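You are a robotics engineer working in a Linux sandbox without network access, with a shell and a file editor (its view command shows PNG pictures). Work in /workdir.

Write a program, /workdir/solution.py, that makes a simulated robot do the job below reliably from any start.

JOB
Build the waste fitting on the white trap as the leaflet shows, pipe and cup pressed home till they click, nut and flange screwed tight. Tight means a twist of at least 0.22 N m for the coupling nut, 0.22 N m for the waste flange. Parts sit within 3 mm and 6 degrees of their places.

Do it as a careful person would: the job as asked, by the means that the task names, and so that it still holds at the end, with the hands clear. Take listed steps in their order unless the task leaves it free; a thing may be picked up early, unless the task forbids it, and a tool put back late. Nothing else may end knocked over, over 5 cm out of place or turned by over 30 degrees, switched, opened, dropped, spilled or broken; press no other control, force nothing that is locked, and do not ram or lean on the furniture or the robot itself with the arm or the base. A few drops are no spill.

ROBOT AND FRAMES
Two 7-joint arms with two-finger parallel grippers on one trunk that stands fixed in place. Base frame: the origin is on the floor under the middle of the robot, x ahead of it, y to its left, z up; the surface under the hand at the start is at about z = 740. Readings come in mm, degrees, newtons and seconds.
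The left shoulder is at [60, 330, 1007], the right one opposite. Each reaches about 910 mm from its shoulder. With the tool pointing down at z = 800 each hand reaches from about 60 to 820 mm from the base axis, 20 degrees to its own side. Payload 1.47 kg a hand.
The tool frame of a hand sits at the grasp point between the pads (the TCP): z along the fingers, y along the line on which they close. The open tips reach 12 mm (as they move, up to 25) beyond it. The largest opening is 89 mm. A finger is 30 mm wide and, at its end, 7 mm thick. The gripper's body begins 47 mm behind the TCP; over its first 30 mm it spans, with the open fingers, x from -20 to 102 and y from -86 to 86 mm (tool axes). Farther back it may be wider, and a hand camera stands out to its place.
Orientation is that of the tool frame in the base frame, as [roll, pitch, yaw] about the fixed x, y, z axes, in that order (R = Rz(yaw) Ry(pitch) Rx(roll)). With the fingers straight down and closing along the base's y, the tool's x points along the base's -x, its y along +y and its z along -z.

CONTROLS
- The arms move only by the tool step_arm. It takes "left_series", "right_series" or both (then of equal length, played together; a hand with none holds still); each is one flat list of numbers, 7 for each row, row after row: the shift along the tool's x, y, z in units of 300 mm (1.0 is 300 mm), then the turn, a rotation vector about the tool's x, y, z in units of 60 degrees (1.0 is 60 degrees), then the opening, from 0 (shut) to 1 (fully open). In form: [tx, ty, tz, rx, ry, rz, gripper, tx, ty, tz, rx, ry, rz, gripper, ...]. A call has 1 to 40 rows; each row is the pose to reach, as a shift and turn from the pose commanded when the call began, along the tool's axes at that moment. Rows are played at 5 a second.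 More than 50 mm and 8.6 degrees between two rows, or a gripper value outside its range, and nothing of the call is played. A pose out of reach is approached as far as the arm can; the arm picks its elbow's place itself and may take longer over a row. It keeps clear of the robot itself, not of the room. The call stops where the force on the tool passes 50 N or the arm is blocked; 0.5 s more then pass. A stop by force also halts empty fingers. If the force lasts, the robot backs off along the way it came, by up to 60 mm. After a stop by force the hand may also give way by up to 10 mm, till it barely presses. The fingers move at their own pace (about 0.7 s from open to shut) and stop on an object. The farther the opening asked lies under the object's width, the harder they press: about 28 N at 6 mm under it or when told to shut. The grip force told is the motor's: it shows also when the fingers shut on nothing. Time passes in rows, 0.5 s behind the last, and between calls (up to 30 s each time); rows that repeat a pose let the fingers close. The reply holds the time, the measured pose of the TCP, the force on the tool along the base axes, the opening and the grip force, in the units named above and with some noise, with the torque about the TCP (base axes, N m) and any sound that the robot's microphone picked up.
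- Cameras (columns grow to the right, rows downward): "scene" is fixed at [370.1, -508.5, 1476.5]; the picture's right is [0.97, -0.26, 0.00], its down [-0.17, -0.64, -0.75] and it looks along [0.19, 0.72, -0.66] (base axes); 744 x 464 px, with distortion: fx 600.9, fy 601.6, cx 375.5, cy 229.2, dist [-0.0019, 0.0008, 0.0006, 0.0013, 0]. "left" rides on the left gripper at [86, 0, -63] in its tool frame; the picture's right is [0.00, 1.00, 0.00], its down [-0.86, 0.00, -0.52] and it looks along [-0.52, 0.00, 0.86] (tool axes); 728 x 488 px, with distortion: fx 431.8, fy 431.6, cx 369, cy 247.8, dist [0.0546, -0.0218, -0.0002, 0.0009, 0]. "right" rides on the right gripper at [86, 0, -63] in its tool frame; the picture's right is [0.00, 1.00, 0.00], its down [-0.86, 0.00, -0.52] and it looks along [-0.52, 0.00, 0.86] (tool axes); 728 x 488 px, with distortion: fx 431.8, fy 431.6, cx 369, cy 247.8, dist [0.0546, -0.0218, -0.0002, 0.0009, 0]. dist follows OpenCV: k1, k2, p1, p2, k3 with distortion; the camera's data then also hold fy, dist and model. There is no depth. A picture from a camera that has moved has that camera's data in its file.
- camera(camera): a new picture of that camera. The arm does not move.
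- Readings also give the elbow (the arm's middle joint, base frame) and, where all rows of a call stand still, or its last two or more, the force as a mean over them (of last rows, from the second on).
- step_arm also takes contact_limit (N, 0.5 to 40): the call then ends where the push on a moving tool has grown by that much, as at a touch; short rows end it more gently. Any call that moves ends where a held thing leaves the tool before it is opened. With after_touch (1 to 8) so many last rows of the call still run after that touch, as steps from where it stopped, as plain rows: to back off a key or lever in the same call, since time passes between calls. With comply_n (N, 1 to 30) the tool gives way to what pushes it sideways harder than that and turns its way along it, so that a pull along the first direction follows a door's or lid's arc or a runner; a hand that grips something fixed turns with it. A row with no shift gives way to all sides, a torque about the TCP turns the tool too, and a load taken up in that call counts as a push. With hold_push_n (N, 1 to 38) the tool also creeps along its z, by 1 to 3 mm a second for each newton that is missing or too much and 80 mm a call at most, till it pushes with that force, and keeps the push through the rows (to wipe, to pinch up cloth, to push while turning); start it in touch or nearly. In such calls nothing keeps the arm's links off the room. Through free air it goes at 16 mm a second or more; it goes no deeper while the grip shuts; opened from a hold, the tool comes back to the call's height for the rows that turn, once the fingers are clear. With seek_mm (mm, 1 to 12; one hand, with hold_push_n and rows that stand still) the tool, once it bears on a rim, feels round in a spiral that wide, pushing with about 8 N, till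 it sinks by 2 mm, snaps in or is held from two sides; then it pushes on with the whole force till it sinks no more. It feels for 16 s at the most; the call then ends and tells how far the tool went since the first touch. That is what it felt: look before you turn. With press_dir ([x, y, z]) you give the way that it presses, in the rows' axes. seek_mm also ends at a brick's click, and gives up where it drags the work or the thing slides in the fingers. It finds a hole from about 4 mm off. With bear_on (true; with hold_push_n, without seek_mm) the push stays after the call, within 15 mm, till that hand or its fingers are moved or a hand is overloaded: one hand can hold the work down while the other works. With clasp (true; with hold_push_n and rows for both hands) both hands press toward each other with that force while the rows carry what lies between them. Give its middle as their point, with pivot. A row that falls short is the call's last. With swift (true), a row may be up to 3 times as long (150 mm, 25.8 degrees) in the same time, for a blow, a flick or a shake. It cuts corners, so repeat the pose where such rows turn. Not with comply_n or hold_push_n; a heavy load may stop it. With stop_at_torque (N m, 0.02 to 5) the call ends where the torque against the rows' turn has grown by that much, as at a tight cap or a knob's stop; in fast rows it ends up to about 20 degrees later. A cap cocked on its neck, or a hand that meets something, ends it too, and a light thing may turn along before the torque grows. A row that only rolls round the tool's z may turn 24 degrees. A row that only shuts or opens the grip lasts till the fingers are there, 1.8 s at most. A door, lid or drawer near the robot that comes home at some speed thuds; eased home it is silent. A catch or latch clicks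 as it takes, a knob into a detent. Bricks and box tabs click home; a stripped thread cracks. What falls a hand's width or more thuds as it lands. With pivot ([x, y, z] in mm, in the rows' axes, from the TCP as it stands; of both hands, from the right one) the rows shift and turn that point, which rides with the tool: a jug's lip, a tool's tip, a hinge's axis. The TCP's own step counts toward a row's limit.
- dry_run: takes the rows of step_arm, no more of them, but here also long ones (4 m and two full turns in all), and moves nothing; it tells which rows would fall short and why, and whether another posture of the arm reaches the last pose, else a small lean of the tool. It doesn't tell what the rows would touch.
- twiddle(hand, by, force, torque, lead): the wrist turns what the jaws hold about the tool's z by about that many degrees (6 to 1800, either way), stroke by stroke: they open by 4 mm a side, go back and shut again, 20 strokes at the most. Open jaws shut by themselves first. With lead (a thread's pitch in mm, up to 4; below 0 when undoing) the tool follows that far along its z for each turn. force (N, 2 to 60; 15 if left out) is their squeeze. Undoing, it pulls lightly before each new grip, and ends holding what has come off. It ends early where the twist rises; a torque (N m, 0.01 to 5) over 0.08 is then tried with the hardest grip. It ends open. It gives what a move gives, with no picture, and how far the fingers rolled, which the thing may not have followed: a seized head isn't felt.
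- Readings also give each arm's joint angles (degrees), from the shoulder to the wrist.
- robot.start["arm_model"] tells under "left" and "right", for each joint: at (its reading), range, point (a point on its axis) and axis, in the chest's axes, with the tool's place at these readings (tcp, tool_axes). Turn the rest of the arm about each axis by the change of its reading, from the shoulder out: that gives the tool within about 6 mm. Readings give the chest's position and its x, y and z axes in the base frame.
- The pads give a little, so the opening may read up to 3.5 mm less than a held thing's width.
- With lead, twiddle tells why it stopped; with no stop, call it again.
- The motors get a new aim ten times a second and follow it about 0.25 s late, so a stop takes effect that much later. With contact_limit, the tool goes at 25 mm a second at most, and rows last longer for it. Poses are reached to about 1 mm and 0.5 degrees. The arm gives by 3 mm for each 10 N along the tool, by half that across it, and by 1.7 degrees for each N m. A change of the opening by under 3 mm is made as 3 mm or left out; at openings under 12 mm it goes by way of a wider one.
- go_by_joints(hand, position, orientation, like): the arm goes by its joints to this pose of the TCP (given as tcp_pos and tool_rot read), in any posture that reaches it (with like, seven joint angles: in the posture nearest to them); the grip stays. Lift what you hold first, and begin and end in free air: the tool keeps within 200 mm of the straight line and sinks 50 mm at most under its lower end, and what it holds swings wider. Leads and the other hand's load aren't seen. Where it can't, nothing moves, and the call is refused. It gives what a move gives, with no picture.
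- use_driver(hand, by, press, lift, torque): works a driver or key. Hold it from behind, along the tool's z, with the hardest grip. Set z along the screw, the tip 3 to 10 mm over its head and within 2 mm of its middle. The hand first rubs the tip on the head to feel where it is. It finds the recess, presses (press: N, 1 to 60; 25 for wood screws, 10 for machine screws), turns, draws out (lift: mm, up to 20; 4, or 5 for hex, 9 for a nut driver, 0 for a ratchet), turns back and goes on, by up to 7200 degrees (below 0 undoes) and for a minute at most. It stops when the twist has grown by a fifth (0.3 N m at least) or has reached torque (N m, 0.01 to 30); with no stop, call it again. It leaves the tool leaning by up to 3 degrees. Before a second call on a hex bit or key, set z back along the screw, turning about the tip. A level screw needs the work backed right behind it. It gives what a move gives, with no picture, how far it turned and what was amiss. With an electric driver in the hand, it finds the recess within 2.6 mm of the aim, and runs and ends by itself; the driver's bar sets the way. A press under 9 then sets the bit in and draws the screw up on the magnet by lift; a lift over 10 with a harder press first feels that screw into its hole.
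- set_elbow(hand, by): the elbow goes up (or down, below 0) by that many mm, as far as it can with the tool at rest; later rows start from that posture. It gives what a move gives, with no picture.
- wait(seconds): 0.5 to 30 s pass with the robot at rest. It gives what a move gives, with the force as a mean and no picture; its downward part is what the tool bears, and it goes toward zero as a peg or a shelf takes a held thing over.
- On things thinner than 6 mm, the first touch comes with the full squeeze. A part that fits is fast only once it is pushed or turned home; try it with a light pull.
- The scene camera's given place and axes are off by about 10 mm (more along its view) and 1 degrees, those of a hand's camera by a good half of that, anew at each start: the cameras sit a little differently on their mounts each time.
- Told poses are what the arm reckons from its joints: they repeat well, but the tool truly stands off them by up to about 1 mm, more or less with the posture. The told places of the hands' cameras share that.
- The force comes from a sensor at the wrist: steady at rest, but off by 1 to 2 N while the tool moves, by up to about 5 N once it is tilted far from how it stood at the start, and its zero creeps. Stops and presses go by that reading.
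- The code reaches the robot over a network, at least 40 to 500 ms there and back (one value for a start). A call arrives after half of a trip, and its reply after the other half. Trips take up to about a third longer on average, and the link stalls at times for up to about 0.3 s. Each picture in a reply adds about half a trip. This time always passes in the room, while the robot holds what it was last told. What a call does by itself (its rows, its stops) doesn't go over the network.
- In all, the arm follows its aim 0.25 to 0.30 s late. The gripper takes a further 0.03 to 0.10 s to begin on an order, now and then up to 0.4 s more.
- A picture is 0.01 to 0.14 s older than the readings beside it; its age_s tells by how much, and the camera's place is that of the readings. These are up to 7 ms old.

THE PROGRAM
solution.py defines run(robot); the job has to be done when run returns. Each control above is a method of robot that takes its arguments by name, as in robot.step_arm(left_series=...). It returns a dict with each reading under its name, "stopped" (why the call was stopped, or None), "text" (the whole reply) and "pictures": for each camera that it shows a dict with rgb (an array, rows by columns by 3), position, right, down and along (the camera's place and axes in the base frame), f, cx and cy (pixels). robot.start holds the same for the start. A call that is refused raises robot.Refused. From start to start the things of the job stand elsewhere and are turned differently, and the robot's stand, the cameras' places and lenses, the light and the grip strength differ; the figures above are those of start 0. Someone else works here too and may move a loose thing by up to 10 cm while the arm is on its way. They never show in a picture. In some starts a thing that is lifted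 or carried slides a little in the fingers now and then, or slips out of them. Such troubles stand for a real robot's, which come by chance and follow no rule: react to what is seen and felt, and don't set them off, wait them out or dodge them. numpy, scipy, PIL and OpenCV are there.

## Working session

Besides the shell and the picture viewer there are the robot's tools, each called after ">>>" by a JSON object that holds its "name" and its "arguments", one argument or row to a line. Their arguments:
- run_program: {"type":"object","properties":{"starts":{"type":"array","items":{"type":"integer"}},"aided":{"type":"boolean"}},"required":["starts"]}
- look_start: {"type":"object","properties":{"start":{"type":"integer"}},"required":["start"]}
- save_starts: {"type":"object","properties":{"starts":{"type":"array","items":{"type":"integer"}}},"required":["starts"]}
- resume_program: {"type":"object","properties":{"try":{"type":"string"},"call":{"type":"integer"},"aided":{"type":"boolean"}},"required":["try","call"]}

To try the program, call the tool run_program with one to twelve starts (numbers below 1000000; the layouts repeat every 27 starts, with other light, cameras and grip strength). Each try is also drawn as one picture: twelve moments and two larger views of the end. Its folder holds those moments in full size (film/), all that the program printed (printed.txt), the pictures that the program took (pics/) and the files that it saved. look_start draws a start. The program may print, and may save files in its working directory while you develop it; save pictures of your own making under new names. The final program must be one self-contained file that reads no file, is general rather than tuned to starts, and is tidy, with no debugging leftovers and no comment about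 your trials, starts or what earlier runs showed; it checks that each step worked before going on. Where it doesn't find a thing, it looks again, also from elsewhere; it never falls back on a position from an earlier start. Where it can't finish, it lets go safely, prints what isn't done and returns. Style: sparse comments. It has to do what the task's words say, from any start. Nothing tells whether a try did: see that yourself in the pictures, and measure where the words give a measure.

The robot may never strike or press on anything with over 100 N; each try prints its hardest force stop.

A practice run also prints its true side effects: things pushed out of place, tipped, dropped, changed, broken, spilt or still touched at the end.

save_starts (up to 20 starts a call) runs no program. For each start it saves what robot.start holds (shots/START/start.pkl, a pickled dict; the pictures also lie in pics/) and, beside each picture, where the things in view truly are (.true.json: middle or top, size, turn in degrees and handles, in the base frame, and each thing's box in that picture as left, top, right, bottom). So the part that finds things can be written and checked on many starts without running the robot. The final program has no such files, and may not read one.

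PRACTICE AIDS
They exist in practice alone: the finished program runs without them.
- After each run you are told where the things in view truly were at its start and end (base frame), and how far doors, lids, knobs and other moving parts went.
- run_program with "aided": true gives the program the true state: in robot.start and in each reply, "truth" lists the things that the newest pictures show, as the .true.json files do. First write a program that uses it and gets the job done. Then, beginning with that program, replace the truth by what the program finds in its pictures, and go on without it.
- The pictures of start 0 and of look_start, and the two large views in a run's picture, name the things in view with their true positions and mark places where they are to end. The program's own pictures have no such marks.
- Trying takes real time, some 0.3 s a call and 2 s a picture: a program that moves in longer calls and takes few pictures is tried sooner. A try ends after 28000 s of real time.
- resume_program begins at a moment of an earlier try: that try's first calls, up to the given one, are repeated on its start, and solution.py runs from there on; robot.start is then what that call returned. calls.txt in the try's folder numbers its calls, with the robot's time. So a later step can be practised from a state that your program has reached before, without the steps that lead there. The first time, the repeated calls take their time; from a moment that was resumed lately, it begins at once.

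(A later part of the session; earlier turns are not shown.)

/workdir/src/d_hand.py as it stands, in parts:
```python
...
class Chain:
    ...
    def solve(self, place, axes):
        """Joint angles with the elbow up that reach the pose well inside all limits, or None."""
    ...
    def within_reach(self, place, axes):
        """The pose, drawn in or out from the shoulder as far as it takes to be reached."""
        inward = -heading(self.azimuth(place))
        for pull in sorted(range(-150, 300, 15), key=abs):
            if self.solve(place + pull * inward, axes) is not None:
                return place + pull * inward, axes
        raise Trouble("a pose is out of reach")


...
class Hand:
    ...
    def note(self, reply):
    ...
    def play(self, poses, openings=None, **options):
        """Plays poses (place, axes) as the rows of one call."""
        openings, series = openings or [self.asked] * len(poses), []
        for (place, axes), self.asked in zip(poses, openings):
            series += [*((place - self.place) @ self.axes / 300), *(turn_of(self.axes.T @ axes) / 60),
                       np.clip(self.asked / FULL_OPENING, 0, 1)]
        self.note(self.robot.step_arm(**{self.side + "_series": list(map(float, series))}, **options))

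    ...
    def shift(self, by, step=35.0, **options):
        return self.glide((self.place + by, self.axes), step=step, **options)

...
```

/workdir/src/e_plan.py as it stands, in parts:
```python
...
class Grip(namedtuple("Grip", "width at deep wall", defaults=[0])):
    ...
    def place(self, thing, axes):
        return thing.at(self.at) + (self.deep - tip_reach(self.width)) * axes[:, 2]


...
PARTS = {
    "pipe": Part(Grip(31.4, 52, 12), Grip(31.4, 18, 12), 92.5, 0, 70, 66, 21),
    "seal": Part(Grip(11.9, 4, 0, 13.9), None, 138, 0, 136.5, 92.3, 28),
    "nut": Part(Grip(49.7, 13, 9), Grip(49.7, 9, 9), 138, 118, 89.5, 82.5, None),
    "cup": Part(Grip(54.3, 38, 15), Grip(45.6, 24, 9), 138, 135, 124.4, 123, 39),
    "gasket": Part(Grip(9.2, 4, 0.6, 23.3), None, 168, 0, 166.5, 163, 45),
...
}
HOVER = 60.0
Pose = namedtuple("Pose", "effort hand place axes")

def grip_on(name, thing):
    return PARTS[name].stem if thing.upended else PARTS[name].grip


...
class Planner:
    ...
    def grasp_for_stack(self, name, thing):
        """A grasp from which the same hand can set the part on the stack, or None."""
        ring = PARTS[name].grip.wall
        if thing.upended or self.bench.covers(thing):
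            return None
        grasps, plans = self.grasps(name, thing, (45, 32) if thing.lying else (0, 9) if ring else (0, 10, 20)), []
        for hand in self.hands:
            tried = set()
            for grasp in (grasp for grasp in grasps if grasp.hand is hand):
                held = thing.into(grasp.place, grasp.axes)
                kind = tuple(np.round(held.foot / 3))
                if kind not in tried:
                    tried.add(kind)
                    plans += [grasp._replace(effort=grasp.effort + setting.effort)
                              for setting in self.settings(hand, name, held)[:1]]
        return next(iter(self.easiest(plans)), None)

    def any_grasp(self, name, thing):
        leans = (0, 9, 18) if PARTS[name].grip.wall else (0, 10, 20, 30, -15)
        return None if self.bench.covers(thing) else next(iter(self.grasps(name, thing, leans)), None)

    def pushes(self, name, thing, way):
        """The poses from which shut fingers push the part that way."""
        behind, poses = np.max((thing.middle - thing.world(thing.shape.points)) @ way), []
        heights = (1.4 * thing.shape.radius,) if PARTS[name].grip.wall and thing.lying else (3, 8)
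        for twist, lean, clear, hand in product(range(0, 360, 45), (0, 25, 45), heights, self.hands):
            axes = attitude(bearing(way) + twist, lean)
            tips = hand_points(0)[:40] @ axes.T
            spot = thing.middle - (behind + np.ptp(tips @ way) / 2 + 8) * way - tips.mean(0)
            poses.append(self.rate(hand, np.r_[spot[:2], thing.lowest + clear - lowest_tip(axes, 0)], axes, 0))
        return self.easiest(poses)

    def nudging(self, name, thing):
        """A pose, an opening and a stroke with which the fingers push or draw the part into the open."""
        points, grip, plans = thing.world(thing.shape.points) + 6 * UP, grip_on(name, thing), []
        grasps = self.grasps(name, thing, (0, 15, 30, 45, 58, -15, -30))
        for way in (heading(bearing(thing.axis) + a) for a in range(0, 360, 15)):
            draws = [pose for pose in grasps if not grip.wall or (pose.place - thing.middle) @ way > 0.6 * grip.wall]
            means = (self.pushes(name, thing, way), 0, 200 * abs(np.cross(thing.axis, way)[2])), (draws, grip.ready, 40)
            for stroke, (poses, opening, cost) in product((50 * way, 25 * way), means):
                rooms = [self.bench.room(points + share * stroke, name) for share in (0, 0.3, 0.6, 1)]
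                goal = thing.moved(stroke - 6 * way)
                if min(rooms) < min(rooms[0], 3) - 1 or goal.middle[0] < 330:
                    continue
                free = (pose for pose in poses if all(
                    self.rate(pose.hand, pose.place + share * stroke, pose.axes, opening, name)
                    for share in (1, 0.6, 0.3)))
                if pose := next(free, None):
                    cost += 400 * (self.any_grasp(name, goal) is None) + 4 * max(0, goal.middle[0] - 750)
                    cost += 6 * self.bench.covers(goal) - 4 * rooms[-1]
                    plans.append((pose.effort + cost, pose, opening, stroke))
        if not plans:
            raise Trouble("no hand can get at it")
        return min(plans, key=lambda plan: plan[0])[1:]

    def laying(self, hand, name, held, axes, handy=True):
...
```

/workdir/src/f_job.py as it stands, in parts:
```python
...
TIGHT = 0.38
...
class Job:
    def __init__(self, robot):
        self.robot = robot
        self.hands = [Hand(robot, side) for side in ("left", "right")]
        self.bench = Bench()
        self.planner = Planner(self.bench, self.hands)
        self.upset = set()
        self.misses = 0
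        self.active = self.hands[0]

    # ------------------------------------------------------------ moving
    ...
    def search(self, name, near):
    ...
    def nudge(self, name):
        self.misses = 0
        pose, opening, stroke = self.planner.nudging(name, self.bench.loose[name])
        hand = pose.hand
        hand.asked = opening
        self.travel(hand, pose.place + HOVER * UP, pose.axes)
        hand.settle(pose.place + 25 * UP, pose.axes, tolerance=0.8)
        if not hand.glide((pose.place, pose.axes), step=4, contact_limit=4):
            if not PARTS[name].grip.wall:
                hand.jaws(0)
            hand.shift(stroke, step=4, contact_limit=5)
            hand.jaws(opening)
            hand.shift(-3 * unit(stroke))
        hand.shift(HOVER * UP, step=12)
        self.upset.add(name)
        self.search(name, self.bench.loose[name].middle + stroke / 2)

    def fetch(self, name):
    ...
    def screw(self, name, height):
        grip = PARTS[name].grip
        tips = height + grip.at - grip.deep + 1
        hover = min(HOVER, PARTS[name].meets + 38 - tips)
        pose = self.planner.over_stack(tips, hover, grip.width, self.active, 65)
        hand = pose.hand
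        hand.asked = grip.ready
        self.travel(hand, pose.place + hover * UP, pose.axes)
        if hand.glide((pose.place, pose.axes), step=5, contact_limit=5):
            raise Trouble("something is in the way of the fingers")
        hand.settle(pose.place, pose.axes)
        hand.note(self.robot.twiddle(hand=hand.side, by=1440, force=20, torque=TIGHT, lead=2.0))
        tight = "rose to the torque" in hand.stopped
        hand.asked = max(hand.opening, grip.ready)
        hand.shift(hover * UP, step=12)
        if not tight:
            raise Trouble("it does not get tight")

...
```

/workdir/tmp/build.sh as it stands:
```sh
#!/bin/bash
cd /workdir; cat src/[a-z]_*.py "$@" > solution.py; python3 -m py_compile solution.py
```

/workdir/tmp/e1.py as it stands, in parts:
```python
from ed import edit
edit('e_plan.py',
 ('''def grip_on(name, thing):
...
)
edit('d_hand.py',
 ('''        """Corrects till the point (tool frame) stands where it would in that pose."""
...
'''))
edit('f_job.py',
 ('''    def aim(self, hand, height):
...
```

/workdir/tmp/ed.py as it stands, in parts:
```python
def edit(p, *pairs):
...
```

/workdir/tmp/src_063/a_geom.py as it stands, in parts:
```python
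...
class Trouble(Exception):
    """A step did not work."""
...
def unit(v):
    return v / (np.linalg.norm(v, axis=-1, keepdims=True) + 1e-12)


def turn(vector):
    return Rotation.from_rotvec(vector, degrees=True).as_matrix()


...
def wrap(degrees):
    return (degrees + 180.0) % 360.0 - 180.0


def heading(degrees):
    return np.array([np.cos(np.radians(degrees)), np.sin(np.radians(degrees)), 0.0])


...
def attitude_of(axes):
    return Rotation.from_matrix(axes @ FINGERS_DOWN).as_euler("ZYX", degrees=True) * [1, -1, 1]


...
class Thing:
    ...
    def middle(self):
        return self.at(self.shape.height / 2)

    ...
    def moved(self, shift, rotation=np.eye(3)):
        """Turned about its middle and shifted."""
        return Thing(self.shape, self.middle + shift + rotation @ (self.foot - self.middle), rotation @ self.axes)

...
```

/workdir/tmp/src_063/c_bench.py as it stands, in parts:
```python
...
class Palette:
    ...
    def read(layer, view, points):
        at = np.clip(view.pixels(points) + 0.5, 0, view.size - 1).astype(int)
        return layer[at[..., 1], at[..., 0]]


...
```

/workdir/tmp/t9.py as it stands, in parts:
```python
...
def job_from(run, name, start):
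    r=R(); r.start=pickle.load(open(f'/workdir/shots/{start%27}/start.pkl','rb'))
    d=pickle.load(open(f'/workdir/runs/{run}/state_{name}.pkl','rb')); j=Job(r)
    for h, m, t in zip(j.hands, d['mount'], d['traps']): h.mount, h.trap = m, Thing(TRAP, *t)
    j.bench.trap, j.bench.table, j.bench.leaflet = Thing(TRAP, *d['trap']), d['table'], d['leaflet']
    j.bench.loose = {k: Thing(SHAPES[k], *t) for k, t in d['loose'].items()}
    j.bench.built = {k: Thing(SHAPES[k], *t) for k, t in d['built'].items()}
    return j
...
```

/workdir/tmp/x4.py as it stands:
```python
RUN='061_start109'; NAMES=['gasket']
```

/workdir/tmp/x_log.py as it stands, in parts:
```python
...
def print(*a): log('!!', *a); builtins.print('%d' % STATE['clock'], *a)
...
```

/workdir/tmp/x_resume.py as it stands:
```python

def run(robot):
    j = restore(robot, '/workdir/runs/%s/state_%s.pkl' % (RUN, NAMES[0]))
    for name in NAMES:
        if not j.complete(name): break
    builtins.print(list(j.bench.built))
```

>>> {"name": "resume_program", "arguments": {
  "try": "067_start165",
  "call": 350,
  "aided": true
}}

```text
start 165: the program ran to its end; ended at 722 s after 2 calls; force stops 0; side effects: none; picture: runs/068_start165/film.png
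truly, at the start (base frame, mm): pipe seal middle [567.0, 204.0, 744.0], turned -78.0 degrees; waste gasket middle [456.0, 156.0, 744.0], turned -104.0 degrees; basin plug middle [471.0, -227.0, 755.0], turned 19.0 degrees; tail pipe middle [740.0, 253.0, 756.0], turned -152.0 degrees; coupling nut middle [482.0, 2.0, 751.0], turned 27.0 degrees; waste cup middle [703.0, -38.0, 762.0], turned -126.0 degrees; waste flange middle [676.0, -137.0, 754.0], turned 118.0 degrees
truly, at the end (base frame, mm): pipe seal middle [601.0, 50.0, 836.0], turned -82.0 degrees; waste gasket middle [600.0, 50.0, 908.0], turned -106.0 degrees; basin plug middle [471.0, -227.0, 755.0], turned 19.0 degrees; tail pipe middle [600.0, 50.0, 842.0], turned 102.0 degrees; coupling nut middle [600.0, 50.0, 833.0], turned 46.0 degrees; waste cup middle [600.0, 50.0, 886.0], turned -115.0 degrees; waste flange middle [600.0, 50.0, 906.0], turned 106.0 degrees; leaflet middle [870.0, -63.0, 873.0], turned -91.0 degrees
clock: 640.0
left_tcp_pos: [399.6, 419.8, 1020.4]
left_tool_rot: [-179.8, 0.0, -0.2]
left_contact_force: [0.2, -0.4, 1.0]
left_moment: [0.08, 0.03, -0.01]
left_grip_width: 88.8
left_grip_force: 0.0
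left_joint angles: [-4.6, -25.0, -8.5, 132.0, -3.9, 72.8, -11.3]
left_elbow: [-17.1, 332.0, 1294.1]
right_tcp_pos: [600.4, 49.9, 929.9]
right_tool_rot: [-179.8, -0.1, 100.0]
right_contact_force: [0.5, -0.4, 0.1]
right_moment: [0.05, 0.05, 0.01]
right_grip_width: 73.6
right_grip_force: 0.1
right_joint angles: [22.9, 43.3, 20.9, 63.0, -14.5, 76.2, -58.1]
right_elbow: [270.9, -221.0, 1186.2]
right joints allow a turn about the tool's z of: [250.0, -130.0]
chest position: [0.1, 0.1, 1006.9]
chest axes: [[1.0, 0.0, 0.0], [0.0, 1.0, 0.0], [0.0, 0.0, 1.0]]
clock: 710.7
left_tcp_pos: [399.7, 419.7, 1020.4]
left_tool_rot: [-179.8, 0.0, -0.2]
left_contact_force: [-0.1, -0.5, 0.9]
left_mean force: [-0.13, -0.51, 0.8]
left_moment: [0.09, -0.01, -0.01]
left_grip_width: 88.8
left_grip_force: 0.1
left_joint angles: [-4.6, -25.0, -8.5, 132.0, -3.9, 72.8, -11.3]
left_elbow: [-17.1, 332.0, 1294.1]
right_tcp_pos: [599.2, 50.8, 927.0]
right_tool_rot: [179.9, 0.2, -58.4]
right_contact_force: [0.4, -0.2, 0.2]
right_mean force: [0.28, -0.18, 0.2]
right_moment: [0.03, 0.05, 0.02]
right_grip_width: 72.8
right_grip_force: 0.2
right_joint angles: [38.1, 41.7, -4.9, 63.9, 3.6, 74.6, 91.8]
right_elbow: [246.8, -189.2, 1191.0]
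chest position: [0.1, 0.1, 1006.9]
chest axes: [[1.0, 0.0, 0.0], [0.0, 1.0, 0.0], [0.0, 0.0, 1.0]]
fingers rolled: 1080.0
strokes: 8
stopped: the twist at the wrist rose to the torque asked for
clock: 722.1
left_tcp_pos: [399.7, 419.7, 1020.4]
left_tool_rot: [-179.8, 0.0, -0.2]
left_contact_force: [-0.4, -0.5, 0.7]
left_mean force: [-0.17, -0.55, 0.77]
left_moment: [0.1, -0.05, -0.01]
left_grip_width: 88.8
left_grip_force: 0.1
left_joint angles: [-4.6, -25.0, -8.5, 132.0, -3.9, 72.8, -11.3]
left_elbow: [-17.1, 332.0, 1294.1]
right_tcp_pos: [599.2, 51.1, 927.2]
right_tool_rot: [179.8, 0.2, -59.6]
right_contact_force: [0.2, -0.1, 0.3]
right_mean force: [0.3, -0.18, 0.31]
right_moment: [0.0, 0.02, 0.01]
right_grip_width: 72.8
right_grip_force: 0.0
right_joint angles: [38.2, 41.8, -5.1, 63.7, 3.7, 74.8, 93.1]
right_elbow: [246.9, -189.1, 1189.9]
chest position: [0.1, 0.1, 1006.9]
chest axes: [[1.0, 0.0, 0.0], [0.0, 1.0, 0.0], [0.0, 0.0, 1.0]]
fingers rolled: 1.0
strokes: 2
stopped: the twist at the wrist rose to the torque asked for
```

```bash
cd /workdir; sed -n '/state seal/,/state nut/p' runs/067_start161/log.txt | cut -c1-220; sed -n '/state flange/,/state plug/p' runs/067_start161/log.txt | cut -c1-220; cat > solution.py <<'E'
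def run(robot):
    for by in (1440, 480):
        r=robot.twiddle(hand='right', by=680 if by==1440 else by, force=20, torque=0.38, lead=2.0)
        print([l for l in r['text'].split('\n') if not l.startswith(('left','chest'))])
E
```

```text
 163 state seal after call 85
 163 == seal
 163 take left [797.6 247.5 766.1] [0. 9. 0.] effort 57
 175   touch True low corner 0.3 [-0.6  0.1  0.4]
 179   shut w 11.9 low corner 0.6 [ 0.   0.1 -0.1]
 180   load [-1.3  0.  -0.2] turn 0.4 [0.82, 0.84] w 11.9 err [-1.1 -1.  -1.1] tilt 0/1
 184   load [ 0. -0.  0.] turn 0.4 [0.78, 0.78] w 11.9 err [-1.5 -0.4 -1.6] tilt 0/1
 187   load [-0.9 -0.6  1. ] turn 0.0 [0.78, 0.81] w 11.9 err [-0.6 -0.3 -0.8] tilt 0/1
 194   let go l [604.5  61.7 904.3] [-33.  10.  -0.] w11.9 F[-0.1 -0.2  0.7] [ -0.4  -0.8 137.3]
 196   push 9  tips [  8.6   9.4 140.6] w 11.9 [-0.4 -0.4  8.4]
 200   push 2.5  tips [  8.6   9.2 141.1] w 14.7 [ 0.2 -0.7  2.3]
 207 !! seal: it sticks to the finger
 209 == seal
 210   load [-2.1  0.   1.4] turn 19.9 [0.38, 0.49] w 12.2 err [-1.4  0.2 -2.2] tilt 20/6
 212   load [ 0.3 -0.2  0.2] turn 0.4 [0.47, 0.45] w 12.2 err [-0.5 -0.2 -2.9] tilt 1/19
 217   push 6  tips [  8.5  10.9 146.8] w 11.9 [-1.3  0.5  6.7]
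 218   load [-0.3  0.1 -0.7] turn 0.1 [0.49, 0.5] w 11.9 err [-1.2 -0.1 -3.2] tilt 1/18
 219   load [ 0.2  0.  -0.4] turn 17.2 [0.49, 0.67] w 11.9 err [-1.5 -0.3 -2.3] tilt 16/18
 222   load [-0.2  0.  -0. ] turn 0.7 [0.76, 0.79] w 11.9 err [-1.4  0.4 -2. ] tilt 1/2
 225   let go l [603.5  64.5 904.6] [-29.  13.  -1.] w11.9 F[ 0.4 -0.4  0.8] [  0.    0.2 138.4]
 228   push 9  tips [  8.6  11.4 141.1] w 11.9 [ 0.4 -0.3  8.4]
 231   push 2.5  tips [  8.7  11.1 141.3] w 15.0 [ 0.  -0.2  2.7]
 239 !! seal: it sticks to the finger
 240 lay down
 252   let go l [466.6  93.4 766.9] [-40.   9.  -0.] w11.9 F[0.2 0.1 0.8] [-138.7   30.1    0.9]
 254   push 9  tips [-128.6   39.6    3.2] w 11.9 [0.2 0.3 9.7]
 257   push 2.5  tips [-129.1   39.6    3.2] w 15.0 [-0.2  0.5  3.1]
 265   shut w 11.9 low corner 23.9 [0.3 0.1 0.2]
 265 !! seal: it sticks to the finger
 267 == seal
 269   load [-1.2 -0.3 -0.8] turn 1.7 [0.78, 0.8] w 11.9 err [-1.2 -0.5 -1.2] tilt 2/2
 272   load [-0.2  0.3  0.3] turn 0.4 [0.78, 0.79] w 11.9 err [-1.5 -0.4 -1.8] tilt 0/0
 277   let go l [603.4  63.6 904.6] [-30.  11.   0.] w11.9 F[ 0.4 -0.1  1.1] [ -0.2  -0.  139. ]
 279   push 9  tips [  8.3  11.3 141.1] w 11.9 [-0.5  0.1  9.6]
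 283   push 2.5  tips [  8.2  11.3 141.4] w 15.0 [0.1 0.1 3. ]
 290 !! seal: it sticks to the finger
 292 lay down
 298 !! seal: it slipped out of the fingers
 308   stack None 0.35 
 315 loose seal(456,109) nut(461,-11) gasket(637,189) cup(530,-309) plug(722,-92) flange(670,-197)
 315 == seal
 315 take right [466.6  99.7 767.6] [45. -0.  0.] effort 8
 335   touch True low corner 0.3 [0.1 0.1 0.4]
 342   shut w 11.9 low corner 3.4 [-0.4  0.1 -0.3]
 343   load [-0.6  0.3 -0.1] turn 0.6 [0.81, 0.83] w 11.9 err [ 0.2 -1.2 -1.5] tilt 1/0
 346   load [-0.3  0.5  0.3] turn 0.2 [0.84, 0.85] w 11.9 err [ 0.5 -1.5 -1.1] tilt 0/0
 351   load [ 0.  -0.6 -0.3] turn 0.1 [0.82, 0.83] w 11.9 err [ 0.5 -1.8 -1.4] tilt 0/0
 357   let go r [608.6  38.3 903.9] [32.  0. -0.] w11.9 F[0.1 0.6 0.3] [  0.3   0.5 137. ]
 360   push 9  tips [  8.3 -10.8 139.7] w 11.9 [-0.5  0.2  8.1]
 363   push 2.5  tips [  8.4 -10.9 139.1] w 14.7 [ 0.3 -0.1  2.8]
 374   stack [  0.5   0.6 136.1] 0.9 err [ 0.1 -1.5 -1.1] tilt 2/1
 378   gauge 28 -> 28.0 asked 28.0
 387   push 13  tips [ -0.2  -0.8 143.7] w 28.0 [-1.2 -1.1 11.1]
 389   push 16  tips [ -0.5  -0.9 141.1] w 28.3 [-1.6 -1.3 14.1]
 390   push 16  tips [ -0.6  -0.9 140.5] w 28.3 [-0.3 -0.5 14.9]
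 397   gauge 33.8 -> 33.9 asked 33.8
 404   push 16  tips [ -0.6   0.1 140. ] w 34.6 [-2.8 -1.9 14.4]
 405   push 16  tips [ -0.7   0.1 139.1] w 34.6 [-0.7  0.5 14.7]
 407   push 19  tips [ -0.5  -0.5 134.5] w 34.6 [-1.1 -0.3 15. ]
 408   push 19  tips [ -0.7  -0.5 129. ] w 34.3 [-0.4  0.4 14.5]
 415   gauge 32.7 -> 32.9 asked 32.7
 418   push 19  tips [ -1.2  -0.9 124. ] w 33.6 [-1.3 -0.5 15.1]
 420   push 19  tips [ -1.2  -1.  114. ] w 33.6 [ 0.   0.4 14.6]
 422   push 19  tips [ -1.3  -1.2 104.7] w 33.6 [-0.3  0.3 14.9]
 423   push 19  tips [ -1.2  -1.  100.3] w 33.6 [-0.3  0.2 15.5]
 425   push 19  tips [-1.4 -0.5 99.9] w 33.9 [-0.4 -0.5 19.5]
 426   >> ['stopped in row 4 (right hand): the held thing left the tool']
 431   stack [-0.2  0.1 92.2] 0.77 err [ 0.3 -0.9 -1. ] tilt 1/0
 431 state nut after call 266
 682 state flange after call 383
 682 == flange
 682 take right [ 670.7 -197.9  770.8] [15. -0.  0.] effort 6
 699   shut w 58.1 low corner 11.5 [-0.1  0.   0.2]
 701   load [-0.2  0.4  0.2] turn 0.5 [0.72, 0.73] w 58.1 err [ 0.1 -2.1 -1.6] tilt 1/0
 703   >> ['heard: thud', 'stopped in row 6 (right hand): the held thing left the tool']
 703 !! flange: it slipped out of the fingers
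 712   stack None 0.24 
 722 loose plug(720,-92) flange(657,-174,t62 b126)
 727   confirm True turned 1 [0.59, 0.08] err [ 0.2 -2.4 -0.9] tilt 62/61
 727 == flange
 727 take left [ 650.2 -165.   773.8] [-52.  32.  -0.] effort 144
 749   shut w 57.7 low corner 8.7 [-0.2 -0.2  0.4]
 750   load [-0.7 -0.2  0.9] turn 0.6 [0.64, 0.68] w 57.7 err [-1.4  0.5 -1.7] tilt 61/61
 757   load [-4.8  0.   7.2] turn 7.9 [0.26, 0.42] w 57.7 err [-2.9 -7.2 -3.7] tilt 8/4
 759   load [-0.4 -0.1  0.3] turn 0.7 [0.37, 0.43] w 57.7 err [-2.6 -6.4 -3.8] tilt 1/4
 766   push 6  tips [  1.    1.5 184.7] w 57.7 [-0.5 -1.7  4.7]
 768   load [-0.1 -0.   0.1] turn 1.1 [0.42, 0.45] w 57.7 err [-2.5 -7.2 -4.3] tilt 2/5
 770   load [ 4.1  0.3 -1.1] turn 0.8 [0.3, 0.73] w 57.7 err [-1.4 -2.8 -2.2] tilt 3/3
 775   load [ 0.3 -0.   0.4] turn 0.8 [0.38, 0.35] w 57.7 err [-0.9 -3.5 -2. ] tilt 1/3
 784   push 6  tips [ -0.8  -2.1 185.6] w 57.7 [ 0.  -0.1  5. ]
 786   load [ 2.1  0.1 -1.4] turn 1.5 [0.46, 0.8] w 57.7 err [-0.7 -1.5 -1.7] tilt 1/1
 793   >> ['the left tool went since the first touch: [0.0, -4.4, -10.5]', 'stopped in row 8 (left hand): it sank and bears again, or is held from two sides']
 793   push 8 {'seek_mm': 4} tips [ -1.4  -6.4 175.4] w 57.7 [-0.1 -0.5  1.3]
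 794   let go l [600.2  51.5 933.7] [ 75. -22.   0.] w57.7 F[ 0.2 -0.5 -1. ] [ -0.   -2.4 158.3]
 802   stack [ -1.3  -0.1 156.7] 0.87 err [-1.7 -0.  -2.6] tilt 0/0
 881   >> ['fingers rolled: 1089.0', 'strokes: 8', 'stopped: the twist at the wrist rose to the torque asked for']
 885   stack [ -0.5  -0.5 152.3] 0.89 err [-1.1 -0.4 -1. ] tilt 0/0
 885 state plug after call 460
```

>>> {"name": "resume_program", "arguments": {
  "try": "067_start165",
  "call": 350,
  "aided": true
}}

```text
start 165: the program ran to its end; ended at 718 s after 2 calls; force stops 0; side effects: none; picture: runs/069_start165/film.png
truly, at the start (base frame, mm): pipe seal middle [567.0, 204.0, 744.0], turned -78.0 degrees; waste gasket middle [456.0, 156.0, 744.0], turned -104.0 degrees; basin plug middle [471.0, -227.0, 755.0], turned 19.0 degrees; tail pipe middle [740.0, 253.0, 756.0], turned -152.0 degrees; coupling nut middle [482.0, 2.0, 751.0], turned 27.0 degrees; waste cup middle [703.0, -38.0, 762.0], turned -126.0 degrees; waste flange middle [676.0, -137.0, 754.0], turned 118.0 degrees
truly, at the end (base frame, mm): waste gasket middle [600.0, 50.0, 908.0], turned -106.0 degrees; basin plug middle [471.0, -227.0, 755.0], turned 19.0 degrees; tail pipe middle [600.0, 50.0, 842.0], turned 102.0 degrees; coupling nut middle [600.0, 50.0, 833.0], turned 46.0 degrees; waste cup middle [600.0, 50.0, 886.0], turned -115.0 degrees; waste flange middle [600.0, 50.0, 906.0], turned 105.0 degrees; leaflet middle [870.0, -63.0, 873.0], turned -91.0 degrees
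['clock: 681.0', 'right_tcp_pos: [599.5, 50.1, 927.5]', 'right_tool_rot: [-179.8, 0.2, -40.0]', 'right_contact_force: [0.3, -0.1, 0.2]', 'right_mean force: [0.38, -0.13, 0.11]', 'right_moment: [0.01, 0.04, 0.02]', 'right_grip_width: 72.4', 'right_grip_force: 0.2', 'right_joint angles: [36.4, 41.3, -2.1, 64.4, 1.7, 74.2, 74.3]', 'right_elbow: [248.8, -193.2, 1192.0]', 'fingers rolled: 680.0', 'strokes: 5']
['clock: 717.7', 'right_tcp_pos: [599.9, 49.8, 926.2]', 'right_tool_rot: [-179.6, 0.0, -58.5]', 'right_contact_force: [0.3, -0.1, 0.3]', 'right_mean force: [0.32, -0.19, 0.25]', 'right_moment: [-0.01, 0.03, 0.02]', 'right_grip_width: 72.8', 'right_grip_force: 0.0', 'right_joint angles: [38.2, 41.1, -5.0, 65.3, 3.4, 73.4, 92.0]', 'right_elbow: [244.9, -190.0, 1194.0]', 'fingers rolled: 399.0', 'strokes: 5', 'stopped: the twist at the wrist rose to the torque asked for']
```

```bash
cd /workdir/tmp; ./build.sh; cat > t22.py <<'E'
import glob,re,collections
c=collections.Counter(); ex=[]
for p in sorted(glob.glob('/workdir/runs/0[56][0-9]_start*/log.txt')):
    if int(p.split('/')[-2][:3])<55: continue
    name=None; lean=None; first=False; L=open(p).read().split('\n')
    for i,l in enumerate(L):
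        m=re.search(r'== (\w+)',l)
        if m: name=m.group(1)
        m=re.search(r'take \w+ \[.*?\] \[(.*?)\]',l)
        if m: lean=abs(float(m.group(1).split()[1])); first=True
        if 'let go' in l and name in('seal','gasket') and lean is not None:
            st=any('sticks' in x for x in L[i:i+6])
            c[name,lean,first,st]+=1; first=False
            if st or (lean and name=='seal'): ex.append((p.split('/')[-2],name,lean,st))
for k in sorted(c): print(k,c[k])
print(ex)
E
python3 t22.py; cat t16.py; cat t17.py
```

```text
('gasket', 0.0, True, False) 91
('gasket', 9.0, True, False) 10
('seal', 0.0, True, False) 99
('seal', 9.0, False, False) 1
('seal', 9.0, False, True) 4
('seal', 9.0, True, False) 1
('seal', 9.0, True, True) 2
[('061_start107', 'seal', 9.0, False), ('064_start134', 'seal', 9.0, True), ('064_start134', 'seal', 9.0, True), ('064_start134', 'seal', 9.0, False), ('067_start161', 'seal', 9.0, True), ('067_start161', 'seal', 9.0, True), ('067_start161', 'seal', 9.0, True), ('067_start161', 'seal', 9.0, True)]
from t9 import *
import sys
from multiprocessing import Pool
RUNS=sorted(glob.glob('/workdir/runs/055_*')+glob.glob('/workdir/runs/057_*')+glob.glob('/workdir/runs/061_*'))
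def solid(t):
    s=t.shape; P=[circle(r,h,24)[0] for (r0,h0),(r1,h1) in zip(s.outline,np.roll(s.outline,1,0)) for r,h in zip(np.linspace(r0,r1,2+int(abs(h1-h0)//8)),np.linspace(h0,h1,2+int(abs(h1-h0)//8)))]
    return t.world(np.vstack(P))
def setup(run,name):
    s=int(run.split('start')[1]); j=job_from(run.split('/')[-1],'pipe',s); b=j.bench
    for n in PARTS:
        if n==name: break
        b.loose.pop(n,None); b.built[n]=Thing(SHAPES[n],b.trap.at(PARTS[n].home))
    return j
def case(seed):
    rng=np.random.default_rng(seed); run=RUNS[rng.integers(len(RUNS))]; name=list(PARTS)[rng.integers(7)]
    j=setup(run,name); b=j.bench
    if name not in b.loose: return None
    for _ in range(50):
        t=b.loose[name].moved(rng.uniform(50,100)*heading(rng.uniform(0,360)))
        P=solid(t); P[:,2]=np.maximum(P[:,2],b.table+1)
        if b.room(P,name)>=2 and t.middle[0]>310: break
    else: return None
    b.loose[name]=t
    return j,name,run
def one(seed):
    c=case(seed)
    if c is None: return None
    j,name,run=c; b=j.bench; t=b.loose[name]
    if j.planner.any_grasp(name,t) or j.planner.grasp_for_stack(name,t): r='grasp'
    else:
        try: j.planner.nudging(name,t); r='nudge'
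        except Trouble: r='none'
    return seed,r,name,run.split('/')[-1],b.trap.own(t.middle)[:2].round().tolist(),round(float(b.from_leaflet(t.middle[None])[0]))
if __name__=='__main__':
    t0=time.time()
    with Pool(2) as p: R=[r for r in p.map(one,range(int(sys.argv[1]))) if r]
    from collections import Counter
    print(Counter(r[1] for r in R),time.time()-t0)
    for r in R:
        if r[1]!='grasp': print(r)
    pickle.dump([r[0] for r in R if r[1]!='grasp'],open('hard.pkl','wb'))
from t16 import *
def sim(seed):
    c=case(seed)
    if c is None: return None
    j,name,run=c; b=j.bench; out=[]; t0=time.time()
    start=b.trap.own(b.loose[name].middle)[:2].round().tolist()
    for k in range(4):
        t=b.loose[name]
        if not b.covers(t) and (j.planner.any_grasp(name,t) or j.planner.grasp_for_stack(name,t)): out.append('OK'); break
        try: p,o,w=j.planner.nudging(name,t)
        except Trouble: out.append('NONE'); break
        out.append(('draw' if o else 'push',round(bearing(w)),round(np.linalg.norm(w)),attitude_of(p.axes).round().tolist()))
        b.loose[name]=t.moved(w-unit(w)*(3 if o else 8))
    return seed,name,run.split('/')[-1],start,out,round(time.time()-t0)
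def covered(seed):
    c=case(seed)
    return seed if c and c[0].bench.covers(c[0].bench.loose[c[1]]) else None
if __name__=='__main__':
    with Pool(2) as p:
        cov=[s for s in p.map(covered,range(2400)) if s is not None]; print(len(cov))
        for r in p.imap(sim,sorted(set(pickle.load(open('hard.pkl','rb'))+cov))): print(r,flush=True)
```

```bash
cd /workdir/tmp; cat > e2.py <<'E'
from ed import edit
edit('e_plan.py',
 ('''HOVER = 60.0
''','''RING_LEANS = {"seal": (0,), "gasket": (0, 9)}  # a finger that leans more wedges itself in the ring
HOVER = 60.0
'''),
 ('''        ring = PARTS[name].grip.wall
        if thing.upended''','''        if thing.upended'''),
 ("(45, 32) if thing.lying else (0, 9) if ring else (0, 10, 20)), []","(45, 32) if thing.lying else RING_LEANS.get(name, (0, 10, 20))), []"),
 ("leans = (0, 9, 18) if PARTS[name].grip.wall else (0, 10, 20, 30, -15)","leans = RING_LEANS.get(name, (0, 10, 20, 30, -15))"),
)
edit('d_hand.py',
 ('''        """The pose, drawn in or out from the shoulder as far as it takes to be reached."""''','''        raise Trouble("a pose is out of reach")''',
 '''        """The pose, drawn in or out from the shoulder, or else unwound, as far as it takes to be reached."""
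        azimuth = self.azimuth(place)
        unwound = turn(UP * -30 * np.sign(wrap(attitude_of(axes)[0] - azimuth))) @ axes
        for turned, pull in product((axes, unwound), sorted(range(-150, 300, 15), key=abs)):
            if self.solve(place - pull * heading(azimuth), turned) is not None:
                return place - pull * heading(azimuth), turned
'''))
edit('f_job.py',
 ('''        hand.note(self.robot.twiddle(hand=hand.side, by=1440, force=20, torque=TIGHT, lead=2.0))
''','''        for by in (1440, 480):
            hand.note(self.robot.twiddle(hand=hand.side, by=by, force=20, torque=TIGHT, lead=2.0))
            if hand.stopped:
                break
'''),
 ('''        hand.shift(hover * UP, step=12)
''','''        hand.shift(hover * UP, step=12)
        hand.play([(hand.place, turn(UP * back) @ hand.axes) for back in range(15, 91, 15)])
'''))
E
python3 e2.py; ./build.sh; python3 t16.py 1500 | cut -c1-150 | (head -1; grep none); awk 'length>120' ../solution.py
```

```text
Still running in the background as job /tmp/bash_jobs.1000/1a5637312ca0 (pid 12219).
```

```bash
cat /tmp/bash_jobs.1000/1a5637312ca0/stdout /tmp/bash_jobs.1000/1a5637312ca0/stderr; cd /workdir/tmp; python3 - <<'E'
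from ed import edit
edit('f_job.py',("for back in range(15, 91, 15)])","for back in range(8, 90, 8)])"))
E
./build.sh; cat > t23.py <<'E'
from t9 import *
j=job_from('067_start161','seal',161); b=j.bench
for k in range(3):
    t=b.loose['seal']; g=j.planner.grasp_for_stack('seal',t); a=j.planner.any_grasp('seal',t)
    print(t.middle.round(), g and (g.hand.side,g.place.round(),g.effort), a and a.hand.side)
    if g: break
    t0=time.time(); p,o,w=j.planner.nudging('seal',t); print(p.hand.side,p.place.round(),attitude_of(p.axes).round(),o,w.round(),time.time()-t0)
    b.loose['seal']=t.moved(w-unit(w)*(3 if o else 8))
E
python3 t23.py; cd ..; echo "RUN='067_start161'; NAMES=['seal']" > tmp/x4.py; tmp/build.sh tmp/x_log.py tmp/x4.py tmp/x_resume.py
```

```text
Counter({'grasp': 1457, 'nudge': 42, 'none': 1}) 854.3690006732941
[802. 234. 743.] None None
left [837. 235. 775.] [ 2. 25. -0.] 0 [-50.  -1.   0.] 33.101651668548584
[760. 233. 743.] ('left', array([760., 246., 768.]), np.float64(12.698052150929907)) left
```

>>> {"name": "resume_program", "arguments": {
  "try": "067_start161",
  "call": 85,
  "aided": true
}}

```text
start 161: the program ran to its end; ended at 856 s after 209 calls; force stops 0; side effects: none; picture: runs/070_start161/film.png
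truly, at the start (base frame, mm): pipe seal middle [801.0, 234.0, 744.0], turned -97.0 degrees; waste gasket middle [640.0, 189.0, 744.0], turned 169.0 degrees; basin plug middle [722.0, -92.0, 755.0], turned 14.0 degrees; tail pipe middle [727.0, 100.0, 756.0], turned -43.0 degrees; coupling nut middle [463.0, -12.0, 751.0], turned -135.0 degrees; waste cup middle [531.0, -310.0, 762.0], turned 139.0 degrees; waste flange middle [672.0, -196.0, 754.0], turned -118.0 degrees
truly, at the end (base frame, mm): pipe seal middle [600.0, 50.0, 836.0], turned 166.0 degrees; waste gasket middle [640.0, 189.0, 744.0], turned 169.0 degrees; basin plug middle [722.0, -92.0, 755.0], turned 14.0 degrees; tail pipe middle [600.0, 50.0, 842.0], turned -104.0 degrees; coupling nut middle [463.0, -12.0, 751.0], turned -135.0 degrees; waste cup middle [531.0, -310.0, 762.0], turned 139.0 degrees; waste flange middle [672.0, -196.0, 754.0], turned -118.0 degrees; leaflet middle [899.0, -43.0, 873.0], turned -97.0 degrees
551 seal: it cannot be brought into a handy place
['pipe', 'seal']
```

```bash
cd /workdir; cut -c1-220 runs/070_start161/log.txt | head -90; ls runs/070_start161/film
```

```text
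 163   >> ['taken']
 163   >> ['taken']
 163 state seal after call 0
 163 == seal
 163 nudge
 206   shut w 0.0 low corner 8.0 [ 0.3  0.2 -0.6]
 211 loose seal(799,233) gasket(638,189) cup(530,-309) plug(722,-92) nut(461,-11) flange(670,-197)
 211 nudge
 254   shut w 0.0 low corner 8.4 [ 0.7  0.1 -0.2]
 260 loose seal(797,233) gasket(638,189) cup(530,-309) plug(722,-92) nut(461,-11) flange(670,-197)
 260 nudge
 304   shut w 0.0 low corner 7.0 [ 0.6  0.2 -0.5]
 309 loose seal(795,232) gasket(638,189) cup(530,-309) plug(722,-92) nut(461,-11) flange(670,-197)
 309 nudge
 352   shut w 0.0 low corner 8.2 [ 0.5  0.1 -0.4]
 357 loose seal(795,233) gasket(638,189) cup(530,-309) plug(722,-92) nut(461,-11) flange(670,-197)
 357 nudge
 400   shut w 0.0 low corner 8.0 [ 0.7  0.3 -0.3]
 405 loose seal(794,233) gasket(638,189) cup(530,-309) plug(722,-92) nut(461,-11) flange(670,-197)
 405 nudge
 448   shut w 0.0 low corner 8.1 [ 0.2  0.2 -0.6]
 453 loose seal(793,233) gasket(638,189) cup(530,-309) plug(722,-92) nut(461,-11) flange(670,-197)
 453 nudge
 497   shut w 0.0 low corner 8.4 [ 0.7  0.5 -0.8]
 503 loose seal(793,233) gasket(638,189) cup(530,-309) plug(722,-92) nut(461,-11) flange(670,-197)
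 503 nudge
 546   shut w 0.0 low corner 7.9 [ 0.3  0.4 -0.9]
 551 loose seal(789,232) gasket(638,189) cup(530,-309) plug(722,-92) nut(461,-11) flange(670,-197)
 551 !! seal: it cannot be brought into a handy place
 557 loose seal(790,232) gasket(638,188) cup(530,-309) plug(722,-92) nut(461,-11) flange(670,-197)
 557 == seal
 557 nudge
 600   shut w 0.0 low corner 8.7 [ 0.2  0.1 -0.7]
 605 loose seal(789,232) gasket(638,188) cup(530,-309) plug(722,-92) nut(461,-11) flange(670,-197)
 605 nudge
 648   shut w 0.0 low corner 8.5 [ 0.  -0.2 -1.1]
 653 loose seal(789,233) gasket(638,189) cup(530,-309) plug(722,-92) nut(461,-11) flange(670,-197)
 653 nudge
 696   shut w 0.0 low corner 8.2 [ 0.4  0.4 -0.7]
 701 loose seal(788,233) gasket(638,189) cup(530,-309) plug(722,-92) nut(461,-11) flange(670,-197)
 701 nudge
 746   shut w 0.0 low corner 8.1 [ 0.1 -0.4  0.4]
 751 loose seal(787,233) gasket(638,189) cup(530,-309) plug(722,-92) nut(461,-11) flange(670,-197)
 751 take left [773.6 236.9 767.6] [75. -0.  0.] effort 21
 765   touch True low corner 0.6 [-0.3 -0.3  0.6]
 772   shut w 11.9 low corner 4.1 [ 0.1 -0.3 -0.2]
 773   load [-0.8  0.6 -0.7] turn 0.2 [0.79, 0.8] w 11.9 err [-0.4 -0.9 -1.3] tilt 0/0
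 778   load [ 0.2 -0.6  1.4] turn 0.2 [0.83, 0.85] w 11.9 err [-1.   0.2 -1.2] tilt 0/1
 780   load [-0.1 -0.1  0.1] turn 0.2 [0.85, 0.85] w 11.9 err [-1.1  0.2 -1.1] tilt 0/1
 785   let go l [607.2  61.  905.1] [-30.   0.   0.] w11.9 F[ 0.5 -0.4  0.1] [  0.2  -0.5 136.9]
 787   push 9  tips [  7.7  11.2 140.4] w 11.9 [0.4 0.2 8.2]
 791   push 2.5  tips [  7.8  11.8 140.3] w 14.7 [0.9 0.2 2.4]
 802   stack [ -1.4  -0.4 134.9] 0.89 err [-1.8 -0.4 -1.4] tilt 2/2
 808   gauge 28 -> 28.0 asked 28.0
 813   push 13  tips [  1.1  -0.6 141.8] w 28.0 [-0.6  0.1 11.3]
 815   push 13  tips [  1.1  -0.7 141.5] w 28.3 [-1.1  0.3 13. ]
 816   push 16  tips [  1.   -0.7 141.3] w 28.3 [-0.6  0.7 15.5]
 818   push 19  tips [  1.1  -0.4 141.2] w 28.7 [ 0.3  0.3 19.3]
 819   push 22  tips [  1.2  -0.6 141. ] w 28.7 [-0.9  0.7 21.1]
 826   gauge 33.8 -> 33.9 asked 33.8
 833   push 22  tips [ -0.1   0.3 137.5] w 34.6 [-3.5  1.6 16.5]
 835   push 22  tips [ -0.7   0.4 131.9] w 34.6 [ 0.9 -0.3 14.4]
 842   gauge 32.7 -> 32.9 asked 32.7
 844   push 22  tips [ -0.9   0.6 124.1] w 33.6 [ 0.4 -0.1 14.5]
 846   push 22  tips [ -1.3   0.9 108.6] w 33.6 [ 0.7 -0.5 14.7]
 847   push 22  tips [ -1.    1.1 100.4] w 33.6 [ 0.2 -0.2 15. ]
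 849   push 22  tips [ -1.    0.9 100.2] w 34.3 [-2.1  1.3 22. ]
 850   >> ['stopped in row 4 (left hand): the held thing left the tool']
 855   stack [-0.6 -0.5 91.7] 0.84 err [-1.1 -0.5 -1.6] tilt 1/0
00_0s.png
01_26s.png
02_43s.png
03_64s.png
04_103s.png
05_126s.png
06_159s.png
07_245s.png
08_342s.png
09_537s.png
10_687s.png
11_856s.png
```

View /workdir/runs/070_start161/film.png

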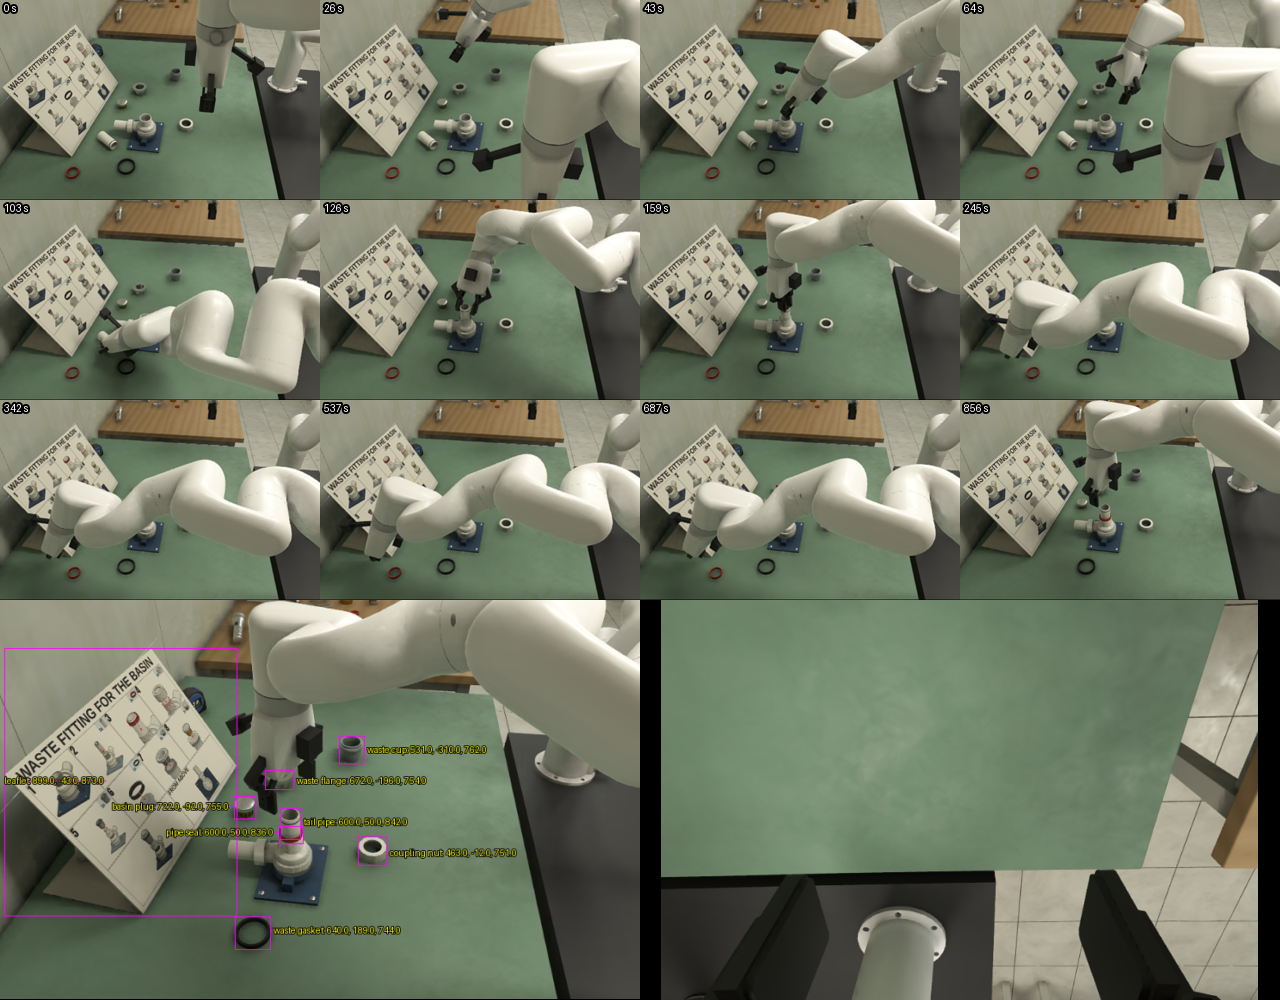

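```bash
cd /workdir/tmp; python3 - <<'E'
from ed import edit
edit('e_plan.py',("        heights = (1.4 * thing.shape.radius,) if PARTS[name].grip.wall and thing.lying else (3, 8)\n",
"        heights = (3, 8) if not PARTS[name].grip.wall else (1.4 * thing.shape.radius if thing.lying else 2,)\n"))
E
cd ..; tmp/build.sh tmp/x_log.py tmp/x4.py tmp/x_resume.py
```

```text
(no output)
```

>>> {"name": "resume_program", "arguments": {
  "try": "067_start161",
  "call": 85,
  "aided": true
}}

```text
start 161: the program ran to its end; ended at 320 s after 92 calls; force stops 0; side effects: none; picture: runs/071_start161/film.png
truly, at the start (base frame, mm): pipe seal middle [801.0, 234.0, 744.0], turned -97.0 degrees; waste gasket middle [640.0, 189.0, 744.0], turned 169.0 degrees; basin plug middle [722.0, -92.0, 755.0], turned 14.0 degrees; tail pipe middle [727.0, 100.0, 756.0], turned -43.0 degrees; coupling nut middle [463.0, -12.0, 751.0], turned -135.0 degrees; waste cup middle [531.0, -310.0, 762.0], turned 139.0 degrees; waste flange middle [672.0, -196.0, 754.0], turned -118.0 degrees
truly, at the end (base frame, mm): pipe seal middle [600.0, 50.0, 836.0], turned -124.0 degrees; waste gasket middle [640.0, 189.0, 744.0], turned 169.0 degrees; basin plug middle [722.0, -92.0, 755.0], turned 14.0 degrees; tail pipe middle [600.0, 50.0, 842.0], turned -104.0 degrees; coupling nut middle [463.0, -12.0, 751.0], turned -135.0 degrees; waste cup middle [531.0, -310.0, 762.0], turned 139.0 degrees; waste flange middle [672.0, -196.0, 754.0], turned -118.0 degrees; leaflet middle [899.0, -43.0, 873.0], turned -97.0 degrees
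['pipe', 'seal']
```

```bash
cd /workdir; cut -c1-220 runs/071_start161/log.txt | head -24
```

```text
 163   >> ['taken']
 163   >> ['taken']
 163 state seal after call 0
 163 == seal
 163 nudge
 208 loose seal(752,230) gasket(639,188) cup(530,-309) plug(722,-92) nut(461,-11) flange(670,-197)
 208 take left [752.2 244.4 767.6] [ 0. -0.  0.] effort 11
 220   touch True low corner 0.4 [ 0.5 -0.1  0.4]
 223   shut w 11.9 low corner 4.4 [ 0.4 -0.1  0. ]
 224   load [-0.4  0.3 -0.5] turn 0.5 [0.86, 0.86] w 11.9 err [-1.6 -0.5 -1.5] tilt 1/0
 228   load [-0.3 -0.5  0.8] turn 0.1 [0.83, 0.84] w 11.9 err [-1.3 -0.4 -1.3] tilt 0/1
 230   load [ 0.1  0.4 -0. ] turn 0.1 [0.83, 0.83] w 11.9 err [-1.4 -0.3 -1.4] tilt 0/1
 237   let go l [605.5  62.4 904.9] [-24.   1.   0.] w11.9 F[0.3 0.2 0.5] [  0.1  -0.4 136.9]
 239   push 9  tips [  6.5  12.2 140.1] w 11.9 [ 0.5 -0.1  8.5]
 243   push 2.5  tips [  7.   12.2 138.6] w 14.7 [-0.7  0.6  3.2]
 253   stack [  0.   -0.1 135.5] 0.86 err [-1.5 -0.  -1.8] tilt 1/1
 258   gauge 28 -> 27.6 asked 28.0
 263   push 13  tips [  0.4  -0.5 143.2] w 28.0 [-2.   1.1 11. ]
 265   push 13  tips [  0.4  -0.4 143.1] w 28.0 [-0.8  0.1 12.6]
 266   push 16  tips [  0.1  -0.4 141.1] w 28.3 [-1.4  0.6 15.2]
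 268   push 16  tips [  0.   -0.3 140.3] w 28.0 [ 0.4  0.2 14.9]
 275   gauge 33.8 -> 33.6 asked 33.8
 281   push 16  tips [  0.3  -0.9 139.7] w 34.3 [-2.9  2.1 14.7]
 283   push 16  tips [  0.1  -1.  139.5] w 34.3 [ 0.   0.6 14.8]
```

```bash
cd /workdir/tmp; python3 - <<'E'
from ed import edit
edit('e_plan.py',
 ('''    def nudging(self, name, thing):
        """A pose, an opening and a stroke with which the fingers push or draw the part into the open."""''',
  '''    def nudges(self, name, thing):
        """Ways (pose, opening, stroke) in which the fingers push or draw the part into the open, best first."""'''),
 ("        return min(plans, key=lambda plan: plan[0])[1:]\n","        return [plan[1:] for plan in sorted(plans, key=lambda plan: plan[0])]\n"))
edit('f_job.py',
 ("        self.misses = 0\n        self.active","        self.misses = self.vain_nudges = 0\n        self.active"),
 ('''        self.misses = 0
        pose, opening, stroke = self.planner.nudging(name, self.bench.loose[name])
''','''        thing, self.misses = self.bench.loose[name], 0
        plans = self.planner.nudges(name, thing)
        pose, opening, stroke = plans[3 * self.vain_nudges % len(plans)]
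        self.vain_nudges += 1
'''),
 ('''        self.search(name, self.bench.loose[name].middle + stroke / 2)
''','''        self.search(name, thing.middle + stroke / 2)
        if np.linalg.norm(self.bench.loose[name].middle - thing.middle) > 10:
            self.vain_nudges = 0
'''))
E
sed -i 's/j.planner.nudging(name,t)/j.planner.nudges(name,t)[0]/' t16.py t17.py; cd ..; tmp/build.sh tmp/x_log.py
```

```text
(no output)
```

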